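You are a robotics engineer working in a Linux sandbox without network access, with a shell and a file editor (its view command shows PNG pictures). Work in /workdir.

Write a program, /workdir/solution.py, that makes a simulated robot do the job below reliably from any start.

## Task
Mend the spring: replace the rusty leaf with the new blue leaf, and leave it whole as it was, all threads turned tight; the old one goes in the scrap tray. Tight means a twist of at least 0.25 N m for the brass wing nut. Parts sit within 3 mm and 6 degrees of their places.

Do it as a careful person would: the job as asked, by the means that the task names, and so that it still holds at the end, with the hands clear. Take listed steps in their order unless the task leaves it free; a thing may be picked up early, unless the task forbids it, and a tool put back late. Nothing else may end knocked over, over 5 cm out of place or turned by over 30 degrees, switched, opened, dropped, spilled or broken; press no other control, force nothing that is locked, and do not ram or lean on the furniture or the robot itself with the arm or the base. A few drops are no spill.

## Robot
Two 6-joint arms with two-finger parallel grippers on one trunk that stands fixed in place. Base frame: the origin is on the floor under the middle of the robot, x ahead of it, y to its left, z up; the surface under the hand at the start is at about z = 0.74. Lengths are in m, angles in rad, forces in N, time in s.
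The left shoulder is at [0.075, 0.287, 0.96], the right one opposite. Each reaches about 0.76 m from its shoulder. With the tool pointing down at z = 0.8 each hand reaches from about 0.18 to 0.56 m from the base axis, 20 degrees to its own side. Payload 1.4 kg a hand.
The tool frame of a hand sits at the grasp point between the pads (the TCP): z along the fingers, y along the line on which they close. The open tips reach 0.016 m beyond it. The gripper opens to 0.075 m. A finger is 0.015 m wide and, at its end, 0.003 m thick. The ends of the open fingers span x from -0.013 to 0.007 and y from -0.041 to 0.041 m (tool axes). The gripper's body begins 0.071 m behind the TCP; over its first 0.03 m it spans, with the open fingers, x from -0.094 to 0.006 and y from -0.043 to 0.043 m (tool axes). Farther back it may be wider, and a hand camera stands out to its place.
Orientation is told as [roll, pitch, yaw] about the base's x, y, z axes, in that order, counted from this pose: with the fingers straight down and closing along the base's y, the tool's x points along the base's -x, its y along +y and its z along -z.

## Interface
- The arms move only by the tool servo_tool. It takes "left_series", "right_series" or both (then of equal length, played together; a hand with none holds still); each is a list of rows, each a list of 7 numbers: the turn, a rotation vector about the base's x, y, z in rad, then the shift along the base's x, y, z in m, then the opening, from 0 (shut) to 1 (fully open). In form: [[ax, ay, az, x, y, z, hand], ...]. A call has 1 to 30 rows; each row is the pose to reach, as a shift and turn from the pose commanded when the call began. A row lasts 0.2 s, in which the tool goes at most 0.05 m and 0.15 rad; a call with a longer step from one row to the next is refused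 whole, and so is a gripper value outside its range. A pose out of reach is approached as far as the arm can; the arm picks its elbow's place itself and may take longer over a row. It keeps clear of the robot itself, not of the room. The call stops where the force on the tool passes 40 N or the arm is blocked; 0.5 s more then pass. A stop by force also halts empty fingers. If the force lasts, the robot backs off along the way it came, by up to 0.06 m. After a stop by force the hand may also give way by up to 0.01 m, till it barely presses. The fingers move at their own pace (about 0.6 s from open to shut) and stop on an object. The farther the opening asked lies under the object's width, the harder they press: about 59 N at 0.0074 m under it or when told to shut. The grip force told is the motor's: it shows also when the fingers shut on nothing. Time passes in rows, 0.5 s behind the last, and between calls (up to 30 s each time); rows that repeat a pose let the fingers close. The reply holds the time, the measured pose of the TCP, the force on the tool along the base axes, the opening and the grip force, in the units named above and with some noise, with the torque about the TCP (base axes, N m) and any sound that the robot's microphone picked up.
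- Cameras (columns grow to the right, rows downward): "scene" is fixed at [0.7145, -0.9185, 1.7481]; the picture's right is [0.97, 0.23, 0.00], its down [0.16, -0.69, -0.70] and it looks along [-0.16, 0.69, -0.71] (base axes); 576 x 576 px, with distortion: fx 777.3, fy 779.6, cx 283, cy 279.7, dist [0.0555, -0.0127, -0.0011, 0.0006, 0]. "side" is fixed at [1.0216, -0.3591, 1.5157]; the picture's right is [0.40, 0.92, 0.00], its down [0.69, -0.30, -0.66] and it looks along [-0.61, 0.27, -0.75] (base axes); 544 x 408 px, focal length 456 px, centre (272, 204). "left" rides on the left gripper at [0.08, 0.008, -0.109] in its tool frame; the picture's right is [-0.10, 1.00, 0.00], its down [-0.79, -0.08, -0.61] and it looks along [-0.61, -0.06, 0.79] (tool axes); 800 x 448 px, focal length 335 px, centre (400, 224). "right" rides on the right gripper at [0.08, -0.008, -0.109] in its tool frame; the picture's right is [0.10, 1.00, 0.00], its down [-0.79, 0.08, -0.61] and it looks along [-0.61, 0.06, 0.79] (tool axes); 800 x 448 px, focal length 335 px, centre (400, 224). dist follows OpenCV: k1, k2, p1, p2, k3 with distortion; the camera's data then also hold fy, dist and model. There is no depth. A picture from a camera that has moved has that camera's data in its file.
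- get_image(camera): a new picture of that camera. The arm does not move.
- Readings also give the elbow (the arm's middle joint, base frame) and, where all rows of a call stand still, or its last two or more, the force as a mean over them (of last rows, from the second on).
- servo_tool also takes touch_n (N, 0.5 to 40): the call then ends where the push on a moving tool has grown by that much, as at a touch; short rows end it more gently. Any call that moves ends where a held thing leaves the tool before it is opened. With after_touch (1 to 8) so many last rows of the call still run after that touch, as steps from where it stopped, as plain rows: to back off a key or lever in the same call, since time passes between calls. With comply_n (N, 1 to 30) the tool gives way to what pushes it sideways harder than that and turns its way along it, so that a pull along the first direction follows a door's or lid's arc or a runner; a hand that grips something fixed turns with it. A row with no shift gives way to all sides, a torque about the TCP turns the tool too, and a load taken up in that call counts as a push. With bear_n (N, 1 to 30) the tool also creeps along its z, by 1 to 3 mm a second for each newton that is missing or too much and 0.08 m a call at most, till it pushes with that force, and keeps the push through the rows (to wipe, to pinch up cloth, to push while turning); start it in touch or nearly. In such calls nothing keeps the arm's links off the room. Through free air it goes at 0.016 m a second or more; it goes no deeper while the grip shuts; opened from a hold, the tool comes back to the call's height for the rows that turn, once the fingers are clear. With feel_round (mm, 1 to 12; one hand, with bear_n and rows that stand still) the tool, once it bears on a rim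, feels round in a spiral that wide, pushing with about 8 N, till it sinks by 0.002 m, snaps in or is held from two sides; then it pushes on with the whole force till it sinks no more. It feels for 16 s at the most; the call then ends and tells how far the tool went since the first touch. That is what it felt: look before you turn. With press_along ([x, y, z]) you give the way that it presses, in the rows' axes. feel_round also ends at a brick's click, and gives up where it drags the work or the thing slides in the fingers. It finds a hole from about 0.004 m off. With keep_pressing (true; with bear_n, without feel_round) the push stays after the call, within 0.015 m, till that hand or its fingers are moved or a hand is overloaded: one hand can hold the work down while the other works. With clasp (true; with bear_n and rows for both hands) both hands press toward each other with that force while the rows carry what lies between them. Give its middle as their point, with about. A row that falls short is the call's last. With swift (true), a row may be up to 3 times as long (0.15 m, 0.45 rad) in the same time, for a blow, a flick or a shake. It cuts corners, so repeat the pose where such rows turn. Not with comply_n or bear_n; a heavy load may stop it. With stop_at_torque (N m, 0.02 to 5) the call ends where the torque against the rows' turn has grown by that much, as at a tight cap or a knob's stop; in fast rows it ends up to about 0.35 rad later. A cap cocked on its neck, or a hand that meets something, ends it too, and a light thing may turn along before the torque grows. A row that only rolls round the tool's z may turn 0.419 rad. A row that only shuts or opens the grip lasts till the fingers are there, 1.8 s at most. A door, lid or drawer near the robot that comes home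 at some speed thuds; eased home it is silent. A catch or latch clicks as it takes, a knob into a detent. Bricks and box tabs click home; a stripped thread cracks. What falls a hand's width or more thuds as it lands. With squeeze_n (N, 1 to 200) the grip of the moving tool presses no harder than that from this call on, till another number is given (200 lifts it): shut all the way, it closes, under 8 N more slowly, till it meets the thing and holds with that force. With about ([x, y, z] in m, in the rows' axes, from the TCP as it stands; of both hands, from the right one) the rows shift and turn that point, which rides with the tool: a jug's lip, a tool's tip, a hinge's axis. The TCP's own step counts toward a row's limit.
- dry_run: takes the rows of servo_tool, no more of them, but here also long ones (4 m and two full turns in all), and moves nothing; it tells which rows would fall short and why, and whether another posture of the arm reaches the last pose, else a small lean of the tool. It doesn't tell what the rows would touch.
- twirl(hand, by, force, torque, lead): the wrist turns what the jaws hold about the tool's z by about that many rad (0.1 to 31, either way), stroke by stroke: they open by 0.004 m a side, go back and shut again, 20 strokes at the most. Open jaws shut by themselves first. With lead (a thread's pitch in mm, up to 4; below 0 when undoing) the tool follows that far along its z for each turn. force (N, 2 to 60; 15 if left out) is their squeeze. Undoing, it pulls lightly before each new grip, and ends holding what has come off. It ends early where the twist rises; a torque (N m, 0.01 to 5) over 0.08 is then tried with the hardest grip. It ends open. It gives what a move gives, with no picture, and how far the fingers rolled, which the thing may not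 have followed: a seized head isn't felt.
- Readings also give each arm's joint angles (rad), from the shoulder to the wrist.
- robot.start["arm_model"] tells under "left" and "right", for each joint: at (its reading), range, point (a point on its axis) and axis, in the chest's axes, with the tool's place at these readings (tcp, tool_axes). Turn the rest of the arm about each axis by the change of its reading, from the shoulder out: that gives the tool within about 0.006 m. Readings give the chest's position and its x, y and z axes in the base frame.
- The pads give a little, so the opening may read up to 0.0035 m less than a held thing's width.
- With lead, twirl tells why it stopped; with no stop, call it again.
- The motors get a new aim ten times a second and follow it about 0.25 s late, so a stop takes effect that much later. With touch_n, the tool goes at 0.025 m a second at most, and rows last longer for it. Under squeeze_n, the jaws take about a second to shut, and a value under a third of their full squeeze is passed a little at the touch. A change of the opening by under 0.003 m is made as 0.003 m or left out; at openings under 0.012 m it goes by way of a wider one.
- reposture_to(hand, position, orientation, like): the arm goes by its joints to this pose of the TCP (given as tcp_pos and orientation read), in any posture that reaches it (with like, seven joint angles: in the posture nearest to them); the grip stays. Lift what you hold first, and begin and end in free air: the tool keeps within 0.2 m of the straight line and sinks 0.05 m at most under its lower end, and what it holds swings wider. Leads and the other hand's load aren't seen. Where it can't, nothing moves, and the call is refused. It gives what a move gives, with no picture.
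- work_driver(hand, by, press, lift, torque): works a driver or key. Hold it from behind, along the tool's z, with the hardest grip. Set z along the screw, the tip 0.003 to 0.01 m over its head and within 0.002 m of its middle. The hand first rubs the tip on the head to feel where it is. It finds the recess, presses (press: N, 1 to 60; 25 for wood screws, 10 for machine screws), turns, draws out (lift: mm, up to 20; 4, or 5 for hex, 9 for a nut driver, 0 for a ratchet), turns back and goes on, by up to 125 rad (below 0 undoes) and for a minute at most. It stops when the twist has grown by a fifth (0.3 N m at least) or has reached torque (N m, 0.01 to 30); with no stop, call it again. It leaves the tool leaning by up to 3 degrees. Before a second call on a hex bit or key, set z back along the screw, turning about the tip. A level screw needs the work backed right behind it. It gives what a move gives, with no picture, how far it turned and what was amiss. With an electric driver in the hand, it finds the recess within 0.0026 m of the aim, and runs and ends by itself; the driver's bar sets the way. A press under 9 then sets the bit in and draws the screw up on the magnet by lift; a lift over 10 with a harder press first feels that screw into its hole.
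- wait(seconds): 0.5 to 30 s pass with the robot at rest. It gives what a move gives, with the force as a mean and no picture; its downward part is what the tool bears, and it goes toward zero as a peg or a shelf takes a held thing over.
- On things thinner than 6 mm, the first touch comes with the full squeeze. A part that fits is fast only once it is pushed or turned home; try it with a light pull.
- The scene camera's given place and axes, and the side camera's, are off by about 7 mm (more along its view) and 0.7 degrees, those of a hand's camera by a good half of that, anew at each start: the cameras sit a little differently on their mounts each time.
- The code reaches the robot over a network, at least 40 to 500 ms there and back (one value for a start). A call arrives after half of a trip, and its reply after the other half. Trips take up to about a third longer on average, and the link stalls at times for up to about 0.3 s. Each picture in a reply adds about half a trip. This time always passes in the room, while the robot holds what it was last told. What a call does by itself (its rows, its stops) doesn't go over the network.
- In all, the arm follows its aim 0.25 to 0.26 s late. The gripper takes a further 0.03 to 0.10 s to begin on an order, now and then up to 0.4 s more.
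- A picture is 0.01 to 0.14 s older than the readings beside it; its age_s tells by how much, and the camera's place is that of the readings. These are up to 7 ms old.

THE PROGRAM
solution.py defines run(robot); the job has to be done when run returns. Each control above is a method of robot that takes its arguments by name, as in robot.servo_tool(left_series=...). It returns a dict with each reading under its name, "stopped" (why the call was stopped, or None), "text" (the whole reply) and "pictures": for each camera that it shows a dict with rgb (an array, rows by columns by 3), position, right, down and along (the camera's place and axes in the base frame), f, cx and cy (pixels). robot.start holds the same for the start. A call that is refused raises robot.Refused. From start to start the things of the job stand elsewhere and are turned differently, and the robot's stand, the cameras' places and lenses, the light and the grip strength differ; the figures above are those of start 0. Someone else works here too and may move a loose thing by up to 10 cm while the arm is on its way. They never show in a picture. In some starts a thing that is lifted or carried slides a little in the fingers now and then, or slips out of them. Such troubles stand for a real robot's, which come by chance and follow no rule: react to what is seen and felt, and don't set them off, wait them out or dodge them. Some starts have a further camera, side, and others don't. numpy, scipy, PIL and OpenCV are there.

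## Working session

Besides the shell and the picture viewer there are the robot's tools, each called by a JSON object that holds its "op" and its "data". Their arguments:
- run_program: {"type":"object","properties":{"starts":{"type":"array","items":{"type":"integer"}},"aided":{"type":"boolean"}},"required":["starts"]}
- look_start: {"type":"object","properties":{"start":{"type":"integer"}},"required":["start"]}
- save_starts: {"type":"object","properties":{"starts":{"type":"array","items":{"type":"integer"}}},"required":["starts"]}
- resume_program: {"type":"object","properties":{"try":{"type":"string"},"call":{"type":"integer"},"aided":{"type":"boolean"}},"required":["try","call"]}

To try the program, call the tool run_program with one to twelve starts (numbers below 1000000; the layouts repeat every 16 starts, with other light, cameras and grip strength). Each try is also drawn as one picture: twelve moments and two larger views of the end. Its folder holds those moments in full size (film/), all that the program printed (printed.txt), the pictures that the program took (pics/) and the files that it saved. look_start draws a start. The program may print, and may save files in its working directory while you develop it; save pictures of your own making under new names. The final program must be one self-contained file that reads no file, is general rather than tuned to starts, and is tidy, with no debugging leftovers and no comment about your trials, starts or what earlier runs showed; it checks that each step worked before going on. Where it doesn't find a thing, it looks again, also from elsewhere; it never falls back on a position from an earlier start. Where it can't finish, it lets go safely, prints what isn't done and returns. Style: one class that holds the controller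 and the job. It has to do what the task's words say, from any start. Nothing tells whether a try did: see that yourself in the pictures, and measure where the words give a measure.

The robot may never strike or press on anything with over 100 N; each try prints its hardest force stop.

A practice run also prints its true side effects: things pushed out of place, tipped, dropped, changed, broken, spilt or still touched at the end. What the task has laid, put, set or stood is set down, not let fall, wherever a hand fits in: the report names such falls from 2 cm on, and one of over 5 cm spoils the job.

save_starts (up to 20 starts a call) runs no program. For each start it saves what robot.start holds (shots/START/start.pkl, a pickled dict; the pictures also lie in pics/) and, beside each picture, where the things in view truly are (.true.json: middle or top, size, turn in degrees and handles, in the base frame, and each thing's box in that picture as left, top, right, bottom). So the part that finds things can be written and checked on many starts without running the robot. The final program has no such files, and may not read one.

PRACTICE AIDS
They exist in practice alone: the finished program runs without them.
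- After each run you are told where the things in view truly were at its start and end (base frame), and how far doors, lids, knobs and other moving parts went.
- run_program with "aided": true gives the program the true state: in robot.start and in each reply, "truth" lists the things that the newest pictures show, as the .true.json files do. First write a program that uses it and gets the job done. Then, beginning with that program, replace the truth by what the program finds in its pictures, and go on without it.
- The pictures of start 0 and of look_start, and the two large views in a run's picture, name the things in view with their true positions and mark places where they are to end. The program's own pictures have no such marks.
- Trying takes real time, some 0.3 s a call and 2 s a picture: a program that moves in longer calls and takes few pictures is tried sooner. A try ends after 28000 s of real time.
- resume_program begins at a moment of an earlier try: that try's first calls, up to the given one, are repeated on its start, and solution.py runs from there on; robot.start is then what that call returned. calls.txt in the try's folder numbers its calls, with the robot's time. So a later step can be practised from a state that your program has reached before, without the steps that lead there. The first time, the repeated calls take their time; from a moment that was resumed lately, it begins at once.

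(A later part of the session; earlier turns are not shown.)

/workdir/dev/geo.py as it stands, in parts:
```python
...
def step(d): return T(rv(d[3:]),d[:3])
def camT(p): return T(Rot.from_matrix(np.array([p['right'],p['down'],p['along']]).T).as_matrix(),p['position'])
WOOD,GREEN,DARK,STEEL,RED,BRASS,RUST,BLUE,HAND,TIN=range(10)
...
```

```bash
mkdir -p /workdir/src && cd /workdir/src && cat > a_geo.py <<'EOF'
"""Mend a leaf spring: swap its rusty leaf for the blue one.

Lengths are in millimetres. Poses are 4 x 4 matrices in the frame of the spring's stand: x runs
along the spring, y from the pins' heads to their tips, z up from the table. The hand cameras
measure where the hands truly are by fitting a model of the spring to their pictures.
"""
from types import SimpleNamespace

import cv2
import numpy as np
from numpy.linalg import inv, norm
from scipy.spatial.transform import Rotation

HANDS = ("left", "right")
TABLE_HEIGHT = 740.0
FULL_OPENING = 75.0

# Materials, with the mean and spread of their colours (see material_maps).
WOOD, GREEN, DARK, STEEL, RED, BRASS, RUST, BLUE, FINGER = range(9)
COLOURS = np.array([
    [(0.00, 0.01, -0.06), (0.035, 0.05, 0.22)],
    [(-0.22, 0.09, -0.72), (0.06, 0.05, 0.29)],
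    [(-0.02, 0.19, -0.86), (0.045, 0.045, 0.28)],
    [(-0.12, 0.25, -0.20), (0.06, 0.06, 0.33)],
    [(0.87, 0.12, -0.67), (0.17, 0.09, 0.39)],
    [(0.19, -0.65, -0.85), (0.09, 0.22, 0.50)],
    [(0.37, -0.18, -0.58), (0.07, 0.07, 0.26)],
    [(-0.38, 0.62, -0.47), (0.09, 0.09, 0.28)]], np.float32)

CLIP_X = 108.0
BOLT_TOP = 105.3
LEAF_THICKNESS = 8.0
PIN_HOLE_Z = 84.5
PIN_HOME_Y = -41.2


# ---------------------------------------------------------------- poses

def frame(rotation=np.eye(3), position=(0, 0, 0)):
    pose = np.eye(4)
    pose[:3, :3], pose[:3, 3] = rotation, position
    return pose


def rotation(vector):
    return cv2.Rodrigues(np.array(vector, float))[0]


def rotation_vector(matrix):
    return Rotation.from_matrix(matrix).as_rotvec()


def shift(x=0.0, y=0.0, z=0.0):
    return frame(position=(x, y, z))


def turn(axis, degrees):
    return frame(rotation(np.eye(3)["xyz".index(axis)] * np.radians(degrees)))


def carry(pose, points):
    return points @ pose[:3, :3].T + pose[:3, 3]


def nudge(pose, step):
    """The pose shifted by step[:3] and turned about its own origin by step[3:]."""
    return frame(rotation(step[3:]) @ pose[:3, :3], pose[:3, 3] + step[:3])


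def gap(start, goal):
    """The step that nudges start into goal."""
    return np.r_[goal[:3, 3] - start[:3, 3], rotation_vector(goal[:3, :3] @ start[:3, :3].T)]


def heading(pose):
    return np.degrees(np.arctan2(pose[1, 0], pose[0, 0]))


def spread(millimetres, degrees):
    """Covariance of a step, from the standard deviations of its shift and its turn."""
    return np.diag(np.r_[np.ones(3) * millimetres, np.ones(3) * np.radians(degrees)] ** 2)


def grip(position, yaw, lean):
    """A tool pose. At yaw 0 the jaws close along y and a lean points the fingers toward +x."""
    return shift(*position) @ turn("z", yaw) @ turn("y", 180 - lean)


# ---------------------------------------------------------------- shapes

def prism(outline, low, high, axis=2):
    return np.array([np.insert(np.array(outline, float), axis, end, 1) for end in (low, high)])


def box(x0, x1, y0, y1, z0, z1):
    return prism([(x0, y0), (x1, y0), (x1, y1), (x0, y1)], z0, z1)


def rod(radius, low, high, axis=2, sides=12):
    angles = (np.arange(sides) + 0.5) * 2 * np.pi / sides
    return prism(radius * np.c_[np.cos(angles), np.sin(angles)], low, high, axis)


def solid(pieces):
    """Corners, face planes and edges of a body made of convex (material, two rings) pieces."""
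    corners, normals, offsets, materials, first, edges = [], [], [], [], [], []
    for material, rings in pieces:
        count, corner, face = rings.shape[1], len(corners), len(normals)
        middle = rings.mean((0, 1))
        sides = [rings[[0, 0, 1, 1], [i, (i + 1) % count, (i + 1) % count, i]] for i in range(count)]
        for polygon in [*rings, *sides]:
            spokes = polygon - polygon.mean(0)
            normal = np.cross(spokes, np.roll(spokes, -1, 0)).sum(0)
            normal *= np.sign(normal @ (polygon.mean(0) - middle)) / norm(normal)
            normals.append(normal)
            offsets.append(normal @ polygon.mean(0))
            materials.append(material)
        for i in range(count):
            j = (i + 1) % count
            edges += [(corner + i, corner + j, face, face + 2 + i),
                      (corner + count + i, corner + count + j, face + 1, face + 2 + i),
                      (corner + j, corner + count + j, face + 2 + i, face + 2 + j)]
        first.append(face)
        corners += list(rings.reshape(-1, 3))
    return SimpleNamespace(
        corners=np.array(corners), normals=np.array(normals), offsets=np.array(offsets),
        materials=np.array(materials), first=np.array(first), edges=np.array(edges),
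        piece=np.searchsorted(first, np.arange(len(normals)), "right") - 1)


def leaf_pieces(half_length, material, top=0.0, tip_width=11.1):
    """An arched leaf, with the middle of its upper face at the height top."""
    stations = np.r_[np.linspace(23.5, half_length - 14, int(half_length / 32) + 1), half_length]
    rings = []
    for x in np.r_[-stations[::-1], stations]:
        width = tip_width if abs(x) == half_length else 17.1
        run = abs(x) - 23.5
        z = top - run ** 2 / 1070 + 2.65 * (run / 200) ** 3
        rings.append([(x, -width, z), (x, width, z),
                      (x, width, z - LEAF_THICKNESS), (x, -width, z - LEAF_THICKNESS)])
    return [(material, np.array(rings[i:i + 2])) for i in range(len(rings) - 1)]


def leaf_solid(half_length, material):
    return solid(leaf_pieces(half_length, material) + [(DARK, rod(5.0, -1, 0.1, sides=16))])


def stand_solid():
    """The base plate with the bolt, the clips and the two leaves that stay on it."""
    pieces = [(GREEN, box(-255, 255, -40, 40, 0, 4)), (GREEN, box(-21.8, 21.8, -14.2, 14.2, 4, 60)),
              (STEEL, rod(4.1, 68, BOLT_TOP))]
    for x in (1, -1):
        pieces.append((STEEL, rod(5.6, -25.9, 25.9, 1) + [222.6 * x, 0, 20.5]))
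        for y in (1, -1):
            flare = [(18.3, 88.8), (21.1, 88.8), (23.6, 97), (20.8, 97)]
            pieces += [(material, rings * [x, y, 1]) for material, rings in (
                (STEEL, rod(6.5, 4, 11.2, sides=6) + [170, 29.2, 0]),
                (GREEN, box(210, 235.2, 20.1, 25.7, 4, 31.5)),
                (STEEL, box(CLIP_X - 11, CLIP_X + 11, 18.3, 21.1, 48.6, 88.8)),
                (STEEL, prism(flare, CLIP_X - 11, CLIP_X + 11, 0)))]
    return solid(pieces + leaf_pieces(224.4, DARK, 68, 17.1) + leaf_pieces(165, DARK, 76))


def pin_solid():
    """A pin along y, with the outer end of its head at the origin."""
    point = np.array([rod(2.7, 66, 70, 1)[0], rod(1.5, 66, 70, 1)[1]])
    return solid([(RED, box(-6.6, 6.6, 0, 19.6, -6.6, 6.6)), (STEEL, rod(2.7, 19.6, 66, 1)), (STEEL, point)])


def nut_solid():
    wing = prism([(11.3, 4.3), (23.9, 9.6), (23.9, 23.5), (21.4, 24.8), (15, 24.8), (8.7, 12.8)], -2.3, 2.3, 1)
    return solid([(BRASS, rod(10.4, 0, 12.4, sides=20)), (BRASS, wing), (BRASS, wing * [-1, 1, 1])])


def tray_solid():
    walls = [box(152, 155, -50, 50, 0, 25), box(-155, 155, 47, 50, 0, 25)]
    return solid([(STEEL, rings) for rings in [box(-155, 155, -50, 50, 0, 4), *walls,
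                                               *(wall * [-1, -1, 1] for wall in walls)]])


def gripper_solid(hand, opening):
    """The fingers and their rail in the tool frame."""
    mirror = 1 if hand == "left" else -1
    levels = (15.6, 2, -6.5, -35, -50.6, -61.7)
    backs = (-1.7, -12.9, -21.5, -46.5, -64.1, -74.9)
    insides = (0, -0.4, 0.2, 1.8, 3.4, 4.2)
    pieces = [box(-80, -1.8, -38.1, 38.1, -100, -70.2),
              (box(-60, 5.2, -35.3, 24.7, -70.1, -63.2) + [0, opening / 2, 0]) * [1, mirror, 1]]
    for side, ridge, bevel, outsides in ((-1, 0.4, 0.5, (3.5, 6.1, 6.7, 18.1, 25, 26.6)),
                                         (1, -0.8, 3.0, (3.2, 5.8, 8.6, 20.4, 26.7, 26.9))):
        rings = [[(6.5, inside, z), (6.5, outside - (0.5 if z > 0 else bevel), z),
                  (6.0 if z > 0 else ridge, outside, z), (back, inside + 0.2, z), (back, inside, z)]
                 for z, back, inside, outside in zip(levels, backs, insides, outsides)]
        rings = (np.array(rings) + [0, opening / 2, 0]) * [1, side * mirror, 1]
        pieces += [rings[i:i + 2] for i in range(len(rings) - 1)]
    return solid([(FINGER, rings) for rings in pieces])


EOF
cat > b_vis.py <<'EOF'
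# ---------------------------------------------------------------- pictures

def material_maps(rgb):
    """For each material, how likely each pixel shows it; colours count from that of the table."""
    logs = np.log(cv2.GaussianBlur(rgb.astype(np.float32), (0, 0), 0.8) + 8)
    colour = np.dstack([logs[..., 0] - logs[..., 1], logs[..., 2] - logs[..., 1], logs.mean(2)])
    few = colour[::4, ::4].reshape(-1, 3)
    wood = few[((few > (0.02, -0.36, 4.5)) & (few < (0.26, -0.13, 6))).all(1)]
    colour -= np.median(wood, 0) if len(wood) > 300 else np.float32([0.12, -0.24, 4.85])
    odds = np.array([(1 + (((colour - mean) / sigma) ** 2).sum(2) / 6) ** -4.5 / sigma.prod()
                     for mean, sigma in COLOURS])
    return odds / (odds.sum(0) + 0.5)


def read_picture(picture):
    """A picture free of distortion, with its lens and the camera's pose in the base frame."""
    rgb, focal = picture["rgb"], np.array([picture["f"], picture.get("fy", picture["f"])])
    centre = np.array([picture["cx"], picture["cy"]]) - 0.5
    if "dist" in picture:
        matrix = np.array([[focal[0], 0, centre[0]], [0, focal[1], centre[1]], [0, 0, 1]])
        rgb = cv2.undistort(np.ascontiguousarray(rgb), matrix, np.array(picture["dist"], float))
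    axes = Rotation.from_matrix(np.array([picture[key] for key in ("right", "down", "along")]).T)
    return SimpleNamespace(
        rgb=rgb, focal=focal, centre=centre, size=np.array(rgb.shape[1::-1]), maps=material_maps(rgb),
        shade=np.sqrt(rgb.astype(np.float32) + 4) * 16,
        told=frame(axes.as_matrix(), np.array(picture["position"]) * 1000))


def project(view, points):
    return points[..., :2] / np.maximum(points[..., 2:], 1) * view.focal + view.centre


def rays_through(view, pixels):
    return np.c_[(pixels - view.centre) / view.focal, np.ones(len(pixels))]


def pick(image, pixels, outside=0.0):
    return cv2.remap(image, pixels.astype(np.float32), None, cv2.INTER_LINEAR, borderValue=outside)


def cast(bodies, rays):
    """What each ray from the camera meets first among the bodies {name: (solid, pose)}."""
    hit = SimpleNamespace(depth=np.full(len(rays), np.inf), body=np.full(len(rays), "", object),
                          material=np.full(len(rays), WOOD), normal=np.zeros((len(rays), 3)))
    for name, (shape, pose) in bodies.items():
        corners = carry(pose, shape.corners)
        flat = corners[:, :2] / np.maximum(corners[:, 2:], 1e-3)
        near = np.flatnonzero(((rays[:, :2] >= flat.min(0)) & (rays[:, :2] <= flat.max(0))).all(1))
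        if not len(near):
            continue
        normals = shape.normals @ pose[:3, :3].T
        slopes = (rays[near] @ normals.T).astype(np.float32)
        slopes[np.abs(slopes) < 1e-9] = 1e-9
        depths = (shape.offsets + normals @ pose[:3, 3]).astype(np.float32) / slopes
        entries = np.where(slopes < 0, depths, -1e9)
        enter = np.maximum.reduceat(entries, shape.first, 1)
        leave = np.minimum.reduceat(np.where(slopes > 0, depths, 1e9), shape.first, 1)
        enter = np.where((enter < leave) & (enter > 0), enter, np.inf)
        closer = enter.min(1) < hit.depth[near]
        near, enter, entries = near[closer], enter[closer], entries[closer]
        face = np.where(shape.piece == enter.argmin(1)[:, None], entries, -2e9).argmax(1)
        hit.depth[near], hit.body[near] = enter.min(1), name
        hit.material[near], hit.normal[near] = shape.materials[face], normals[face]
    return hit


def outline(view, bodies, names, spacing=4.0):
    """Points on the edges of the named bodies that show in the picture, and the way across them."""
    starts, ends = [], []
    for shape, pose in (bodies[name] for name in names):
        front = shape.normals @ inv(pose)[:3, 3] > shape.offsets
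        i, j, left, right = shape.edges.T
        sharp = (shape.normals[left] * shape.normals[right]).sum(1) < 0.75
        corners = carry(pose, shape.corners)
        shown = (front[left] != front[right]) | (front[left] & sharp)
        shown &= (corners[i, 2] > 5) & (corners[j, 2] > 5)
        starts.append(corners[i[shown]])
        ends.append(corners[j[shown]])
    starts, ends = np.vstack(starts), np.vstack(ends)
    along = project(view, ends) - project(view, starts)
    counts = np.minimum(np.round(norm(along, axis=1) / spacing), 300).astype(int)
    edge = np.repeat(np.arange(len(counts)), counts)
    share = (np.arange(len(edge)) - np.repeat(np.cumsum(counts) - counts, counts) + 0.5) / counts[edge]
    points = starts[edge] + (ends - starts)[edge] * share[:, None]
    pixels = project(view, points)
    across = along[edge] @ [[0, 1], [-1, 0]] / norm(along[edge], axis=1)[:, None]
    keep = ((pixels > 5) & (pixels < view.size - 6)).all(1)
    keep[keep] = cast(bodies, rays_through(view, pixels[keep])).depth > points[keep, 2] - 0.7
    points, pixels, across = points[keep], pixels[keep], across[keep]
    a, b, far_a, far_b = (cast(bodies, rays_through(view, pixels + step * across)) for step in (-1.3, 1.3, -3.5, 3.5))
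    crease = (a.material != WOOD) & ((a.normal * b.normal).sum(1) < 0.75)
    crease &= (far_a.material == a.material) & (far_b.material == a.material)
    keep = np.where(a.material == b.material, crease, True)
    if "gripper" in names:
        keep &= a.material != b.material
    else:
        keep &= ~np.any([(side.material == FINGER) & (side.depth < points[:, 2] + 3) for side in (far_a, far_b)], 0)
    across[b.depth < a.depth] *= -1
    return points[keep], across[keep]


def find_edges(view, pixels, across, reach):
    """How far across each point the picture's nearest clear edge lies, and how strong it is."""
    steps = np.arange(-reach - 1, reach + 1.01, 0.5)
    line = pixels[:, None] + steps[:, None] * across[:, None]
    along = (across @ [[0, 1], [-1, 0]])[:, None]
    shades = sum(pick(view.shade, np.clip(line + side * along, 0, view.size - 1)) for side in (-1, 0, 1)) / 3
    slope, steps = norm(shades[:, 4:] - shades[:, :-4], axis=2), steps[2:-2]
    peaks = (slope[:, 1:-1] >= slope[:, :-2]) & (slope[:, 1:-1] > slope[:, 2:])
    merit = peaks * np.sqrt(slope[:, 1:-1]) * np.exp(-0.5 * (steps[1:-1] / (0.7 * reach)) ** 2)
    best, rows = merit.argmax(1) + 1, np.arange(len(pixels))
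    before, peak, after = (slope[rows, best + k] for k in (-1, 0, 1))
    offsets = steps[best] + 0.25 * (before - after) / np.minimum(before - 2 * peak + after, -1e-6)
    found = merit.max(1) > 0
    return offsets * found, peak * found


def probes(view, bodies, names):
    """Points beside the named bodies' edges, by (material, whether it should show there)."""
    points, across = outline(view, bodies, names, 3.0)
    pixels = project(view, points)
    own = cast(bodies, rays_through(view, pixels - 1.3 * across)).material
    rays = rays_through(view, np.vstack([pixels + step * across for step in (-6, -2.5, 2.5, 6)]))
    hit, depth = cast(bodies, rays), np.tile(points[:, 2], 4)
    inside = np.isin(hit.body, names)
    material = np.where(inside, hit.material, np.tile(own, 4))
    usable = (inside | ((hit.depth > depth) & (hit.material != material))) & (material != WOOD)
    points = rays * np.where(inside, hit.depth, depth)[:, None]
    groups = {}
    for key in sorted(set(zip(material[usable], inside[usable]))):
        members = points[usable & (material == key[0]) & (inside == key[1])]
        groups[key] = members[np.linspace(0, len(members) - 1, min(len(members), 50)).astype(int)]
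    return groups


def cover(view, bodies):
    """The pixels behind which the bodies lie."""
    mask = np.zeros(view.size[::-1], np.uint8)
    for shape, pose in bodies:
        corners = carry(pose, shape.corners)
        for piece in np.split(corners, shape.edges[np.searchsorted(shape.edges[:, 2], shape.first[1:]), 0]):
            if (piece[:, 2] > 5).sum() > 2:
                cv2.fillConvexPoly(mask, cv2.convexHull(project(view, piece[piece[:, 2] > 5]).astype(np.int32)), 1)
    return cv2.dilate(mask, np.ones((5, 5))) > 0


def search(view, groups, anchor, covariance, hidden):
    """The step of the anchor frame that best lays the probes on their materials, and their score."""
    random = np.random.default_rng(0)
    local = {key: carry(inv(anchor), points).astype(np.float32) for key, points in groups.items()}
    total = sum(map(len, local.values()))

    def places(steps, points):
        axes = (anchor[:3, :3] @ Rotation.from_rotvec(steps[:, 3:]).as_matrix()).astype(np.float32)
        return project(view, points @ axes.transpose(0, 2, 1) + carry(anchor, steps[:, :3])[:, None].astype(np.float32))

    mean, cloud = np.zeros(6), covariance
    scatter = places(random.multivariate_normal(mean, cloud, 50), np.vstack(list(local.values()))).std(0).mean()
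    maps = {material: np.where(hidden, 0.3, view.maps[material]).astype(np.float32) for material, _ in local}
    for blur in (blur for blur in (9, 6, 4, 3, 2, 1.5, 1, 0.7) if blur <= max(1, scatter)):
        steps = random.multivariate_normal(mean, cloud, 3000 if cloud is covariance else 800)
        blurred = {material: cv2.GaussianBlur(image, (0, 0), blur) for material, image in maps.items()}
        scores = 0
        for (material, inside), points in local.items():
            shown = pick(blurred[material], places(steps, points), 0.3)
            scores = scores + (shown if inside else 1 - shown).sum(1) / total
        best = np.argsort(0.001 * ((steps @ inv(covariance)) * steps).sum(1) - scores)[:40]
        mean, cloud = steps[best[:15]].mean(0), 1.3 * np.cov(steps[best].T) + 1e-4 * covariance
    return mean, scores[best[0]]


def fit(view, bodies, names, anchor, covariance, riders=()):
    """Fit the named bodies to the picture by moving the anchor frame, which the riders follow too.

    All poses are in the camera's frame; the covariance is that of a step in the anchor's own axes.
    """
    result = SimpleNamespace(step=np.zeros(6), score=0.0, agreement=0.0, points=np.zeros((0, 3)))

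    def moved():
        motion = anchor @ nudge(np.eye(4), result.step) @ inv(anchor)
        return {name: (shape, motion @ pose if name in (*names, *riders) else pose)
                for name, (shape, pose) in bodies.items()}

    if len(outline(view, bodies, names)[0]) < 15:
        return result
    hidden = cover(view, [bodies[name] for name in bodies if name == "gripper" and name not in names])
    groups = probes(view, bodies, names)
    for (_, inside), points in groups.items():
        if inside:
            for pixel in project(view, points).astype(int):
                cv2.circle(hidden.view(np.uint8), tuple(map(int, pixel)), 6, 0, -1)
    if groups:
        result.step, result.score = search(view, groups, anchor, covariance, hidden)
    for reach in (4, 3, 2, 2):
        points, across = outline(view, moved(), names, 4.0 if "stand" in names else 2.5)
        if len(points) < 15:
            result.agreement = 0.0
            return result
        offsets, strengths = find_edges(view, project(view, points), across, reach)
        pull = view.focal[0] / points[:, 2:] * np.c_[across, -(across * points[:, :2]).sum(1) / points[:, 2]]
        arms = points - carry(anchor, result.step[:3])
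        slopes = np.c_[pull @ anchor[:3, :3], np.cross(arms, pull) @ anchor[:3, :3]]
        change = np.zeros(6)
        for _ in range(4):
            weights = np.clip(strengths / 25, 0, 1) ** 2 / (1 + ((offsets - slopes @ change) / (0.25 * reach)) ** 2)
            weights *= 4 * min(1.0, 100 / max(weights.sum(), 1))
            result.information = slopes.T @ (slopes * weights[:, None])
            change = np.linalg.solve(result.information + inv(covariance),
                                     slopes.T @ (weights * offsets) - inv(covariance) @ result.step)
        result.step = gap(np.eye(4), nudge(nudge(np.eye(4), result.step), change))
        result.points = points
        result.agreement = np.mean((np.abs(offsets - slopes @ change) < 0.8) & (strengths > 10))
    return result


def plan_view(view, image, middle, half_size, cell, height, outside=0.0):
    """The image as it lies on a level plane, on a square grid of cells round the middle."""
    steps = np.arange(-half_size, half_size + cell / 2, cell)
    x, y = np.meshgrid(middle[0] + steps, middle[1] + steps)
    return pick(image, project(view, carry(inv(view.pose), np.dstack([x, y, x * 0 + height]))), outside)


def spot(view, bodies, middle, radius, hidden, explained):
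    """Where on the table the bodies match the picture best: their level pose and its score."""
    size = max(norm(carry(pose, shape.corners)[:, :2], axis=1).max() for shape, pose in bodies.values())
    cell = np.clip(size / 40, 1.5, 4.0)
    count, margin = int(size / cell) + 5, int(radius / cell)
    steps = np.arange(-count, count + 1) * cell
    x, y = np.meshgrid(steps, steps)
    above = shift(z=5000) @ turn("x", 180)
    hit = cast({name: (shape, inv(above) @ pose) for name, (shape, pose) in bodies.items()},
               np.c_[x.ravel() / 5000, -y.ravel() / 5000, np.ones(x.size)])
    layers = []
    for material in set(hit.material) - {WOOD}:
        inside = (hit.material == material).reshape(x.shape).astype(np.uint8)
        if inside.sum() * cell ** 2 < 150:
            continue
        ring = cv2.dilate(inside, np.ones((7, 7))) - inside
        image = np.where(hidden, 0.25, view.maps[material] * ~explained).astype(np.float32)
        height = 5000 - np.median(hit.depth[hit.material == material])
        layers.append((np.float32(inside / inside.sum() - 0.6 * ring / ring.sum()),
                       plan_view(view, image, middle, (count + margin) * cell, cell, height, 0.25)))
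    distance = np.hypot(*np.meshgrid(*[np.arange(-margin, margin + 1) / margin] * 2))
    best = (-1.0, None)
    for yaw in range(0, 360, 4):
        spin = cv2.getRotationMatrix2D((count, count), -yaw, 1)
        scores = sum(cv2.matchTemplate(plane, cv2.warpAffine(pattern, spin, x.shape), cv2.TM_CCORR)
                     for pattern, plane in layers) / len(layers) - 0.05 * distance
        row, column = np.unravel_index(scores.argmax(), scores.shape)
        if scores[row, column] > best[0]:
            place = shift(middle[0] + (column - margin) * cell, middle[1] + (row - margin) * cell)
            best = (scores[row, column], place @ turn("z", yaw))
    return best[1], best[0]


EOF
cat > ../dev/t1.py <<'EOF'
import sys,pickle,json,time
exec(open('/workdir/src/a_geo.py').read()+open('/workdir/src/b_vis.py').read())
np.set_printoptions(precision=2,suppress=True,linewidth=170)
def truth(i):
    seen={}
    for c in('scene','left','side','right'):
        try:
            for t in json.load(open(f'/workdir/shots/{i}/pics/000_{c}.true.json'))['things']: seen[t['name']]=t
        except FileNotFoundError: pass
    return seen
S=dict(stand=(stand_solid(),np.eye(4)),rusty=(leaf_solid(130,RUST),shift(z=84)),short=(leaf_solid(85,DARK),shift(z=92)),nut=(nut_solid(),shift(z=92)),
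  p1=(pin_solid(),shift(108,-41.2,82.5)),p2=(pin_solid(),shift(-108,-41.2,82.5)))
if __name__=='__main__':
  for i in range(int(sys.argv[1]),int(sys.argv[2])):
    st=pickle.load(open(f'/workdir/shots/{i}/start.pkl','rb'));tr=truth(i);c=np.array(tr['rusty leaf']['centre'])*1e3;out=[]
    for cam,p in st['pictures'].items():
        t0=time.time();v=read_picture(p);v.pose=shift(z=-740)@v.told;no=np.zeros(v.size[::-1],bool)
        P,sc=spot(v,S,(450,0),450,no,no)
        out.append('%s %.2f (%4.0f %4.0f %4.0f) %.1fs'%(cam,sc,*(P[:2,3]-c[:2]),heading(P)+45,time.time()-t0))
    print(i,' | '.join(out))
EOF
cd ../dev; python3 t1.py 0 18 > /tmp/o1 & python3 t1.py 18 36 > /tmp/o2; wait; cat /tmp/o1 /tmp/o2
```

```text
0 scene 0.41 (   8   10    1) 0.7s | right 0.28 ( -20  -14   -3) 0.8s | left 0.30 (  20  -38    1) 0.7s | side 0.44 (  -4    2    1) 0.7s
1 scene 0.40 ( -33   29    1) 0.7s | right 0.27 (  -1    1    1) 0.7s | left 0.33 ( -21    1   -3) 0.8s | side 0.20 (   3    5    1) 0.7s
2 scene 0.34 (   7  -16    1) 0.7s | right 0.27 (  19   20   -7) 0.6s | left 0.34 (  11   -4    1) 0.7s | side 0.40 (  -1   16    1) 0.7s
3 scene 0.41 (  24   -2    1) 0.8s | right 0.12 ( -44 -290  189) 0.8s | left 0.32 ( -12   10    1) 0.7s | side 0.26 (  20  -30    1) 0.6s
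4 scene 0.45 (  -1   -7    1) 0.7s | right 0.25 ( -13  -35    1) 0.8s | left 0.29 (  -1    5    1) 0.7s | side 0.42 (  -5   -3    1) 0.7s
5 scene 0.37 ( -21  -25    1) 0.8s | right 0.38 (  -1    3    5) 0.7s | left 0.39 (   3   -5   -3) 0.8s | side 0.41 (   3    3    1) 0.7s
6 scene 0.38 (  -4   10    1) 0.8s | right 0.32 (   8   18   -3) 0.7s | left 0.34 (  12   -6    1) 0.8s | side 0.32 (  12  -14    1) 0.8s
7 scene 0.37 ( -13  -12    1) 0.8s | right 0.28 (   7   32    1) 0.7s | left 0.34 (  -1   28    1) 0.7s | side 0.33 (  -5    0    1) 0.6s
8 scene 0.43 (  -2    1    1) 0.8s | right 0.32 ( -14  -23    1) 0.8s | left 0.30 (   6    5   -3) 0.8s | side 0.32 (   2  -23    1) 0.7s
9 scene 0.49 (   8   -5    1) 0.7s | right 0.28 (  -8  -17    1) 0.7s | left 0.38 (   0   -1    1) 0.7s | side 0.36 (   8    3    1) 0.7s
10 scene 0.49 ( -28   -6    1) 0.8s | right 0.34 (  -4   14    5) 0.7s | left 0.38 (  20  -50    1) 0.7s | side 0.45 (  -4    2    1) 0.7s
11 scene 0.37 ( -14   -2    1) 0.7s | right 0.11 ( 118 -210  -79) 0.7s | left 0.36 (   2  -10   -3) 0.7s | side 0.41 (   6    6    1) 0.7s
12 scene 0.34 ( -13    8    1) 0.7s | right 0.29 (  19   12   -7) 0.7s | left 0.36 (  -5   -4   -3) 0.7s | side 0.23 (  -1  -12    1) 0.7s
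13 scene 0.43 ( -20   14    1) 0.7s | right 0.34 (  12    2   -3) 0.8s | left 0.26 ( -40   38   -3) 0.8s | side 0.30 (  16  -22    1) 0.7s
14 scene 0.39 ( -17   -5    1) 0.8s | right 0.29 (  -9  -29   -3) 0.8s | left 0.40 (  11    7    1) 0.8s | side 0.32 (  -5    7    1) 0.8s
15 scene 0.44 (   4   10    1) 0.9s | right 0.28 (  -4  -14   -3) 0.8s | left 0.39 (   0   14    1) 0.8s | side 0.36 (   8    2    1) 0.7s
16 scene 0.42 ( -16   18    1) 0.8s | right 0.30 ( -20  -14   -3) 0.8s | left 0.34 ( -16   34   -3) 0.8s | side 0.35 (   4   -6    1) 0.7s
17 scene 0.38 (  -1    5    1) 0.8s | right 0.26 (  -5    5    1) 0.9s | left 0.33 ( -17   -3   -3) 0.8s | side 0.32 (  -1   -7    1) 0.7s
18 scene 0.39 (  -1   12    1) 0.7s | right 0.27 (  19   24   -7) 0.7s | left 0.39 (  11    4    1) 0.7s | side 0.37 (   3    4    1) 0.7s
19 scene 0.48 (  -8    6    1) 0.7s | right 0.12 (   0 -194  -99) 0.7s | left 0.34 ( -12   10    1) 0.7s | side 0.24 (   4   -6    1) 0.7s
20 scene 0.43 (  -1   -3    1) 0.7s | right 0.23 ( -17  -43    1) 0.8s | left 0.37 (  -5    5    1) 0.7s | side 0.36 ( -13    9    1) 0.7s
21 scene 0.40 (  10    7    1) 0.7s | right 0.41 (   6    3    5) 0.7s | left 0.36 (  -2   -9   -3) 0.8s | side 0.35 (  -6   11    1) 0.8s
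22 scene 0.41 (   8  -10    1) 0.8s | right 0.28 (   8   22    1) 0.7s | left 0.35 (   8  -10    1) 0.7s | side 0.34 (  12   -2    1) 0.7s
23 scene 0.37 (  -5    4    1) 0.8s | right 0.32 (   3   24    1) 0.7s | left 0.36 (   7    4    5) 0.7s | side 0.31 (  11  -24    1) 0.7s
24 scene 0.39 (  10   13    1) 0.7s | right 0.27 ( -14  -19    1) 0.8s | left 0.26 ( -42   25   -3) 0.7s | side 0.40 (   2    5    1) 0.6s
25 scene 0.41 ( -12   -1    1) 0.7s | right 0.24 ( -12   -5    1) 0.7s | left 0.37 (   0   -5    1) 0.8s | side 0.33 (  12    3    1) 0.7s
26 scene 0.46 (   0   14    1) 0.8s | right 0.36 (  -4   14    1) 0.8s | left 0.40 (  12  -30    1) 0.8s | side 0.45 (  12   -2    1) 0.7s
27 scene 0.39 ( -10   -2    1) 0.7s | right 0.11 (  82 -246  -79) 0.7s | left 0.36 (  -2  -10   -3) 0.7s | side 0.39 (  -2    2    1) 0.6s
28 scene 0.41 (  -5    4    1) 0.7s | right 0.32 (  19   12   -7) 0.7s | left 0.37 ( -13   -4   -3) 0.7s | side 0.35 (   7    0    1) 0.7s
29 scene 0.40 (  16   26    1) 0.7s | right 0.31 (  16   -6   -7) 0.7s | left 0.29 ( -32   26   -3) 0.8s | side 0.43 (  -8    2    1) 0.7s
30 scene 0.33 (  19  -13    1) 0.6s | right 0.30 ( -13  -25   -3) 0.8s | left 0.39 (  11    7    1) 0.7s | side 0.25 ( -17   11    1) 0.6s
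31 scene 0.37 (   0   22    1) 0.6s | right 0.39 (   0   -2   -3) 0.7s | left 0.34 (   8   -6    1) 0.7s | side 0.32 (  -4   18    1) 0.7s
32 scene 0.40 (   0   10    1) 0.8s | right 0.31 ( -20  -18   -3) 0.8s | left 0.30 (  20  -42    1) 0.7s | side 0.35 (  -8  -10    1) 0.7s
33 scene 0.30 (  -5    1    1) 0.7s | right 0.28 (  -5    5    1) 0.7s | left 0.39 (  -5  -27   -3) 0.8s | side 0.22 ( -13  -15    1) 0.8s
34 scene 0.38 ( -22   -7    1) 0.9s | right 0.27 (  14   25   -7) 0.8s | left 0.44 (  10    5    1) 0.7s | side 0.21 (  -2    1    1) 0.8s
35 scene 0.53 (  -8   -2    1) 0.8s | right 0.26 (  40   26   -7) 0.8s | left 0.19 ( -12    2    1) 0.8s | side 0.26 (   0   -2    1) 0.8s
```

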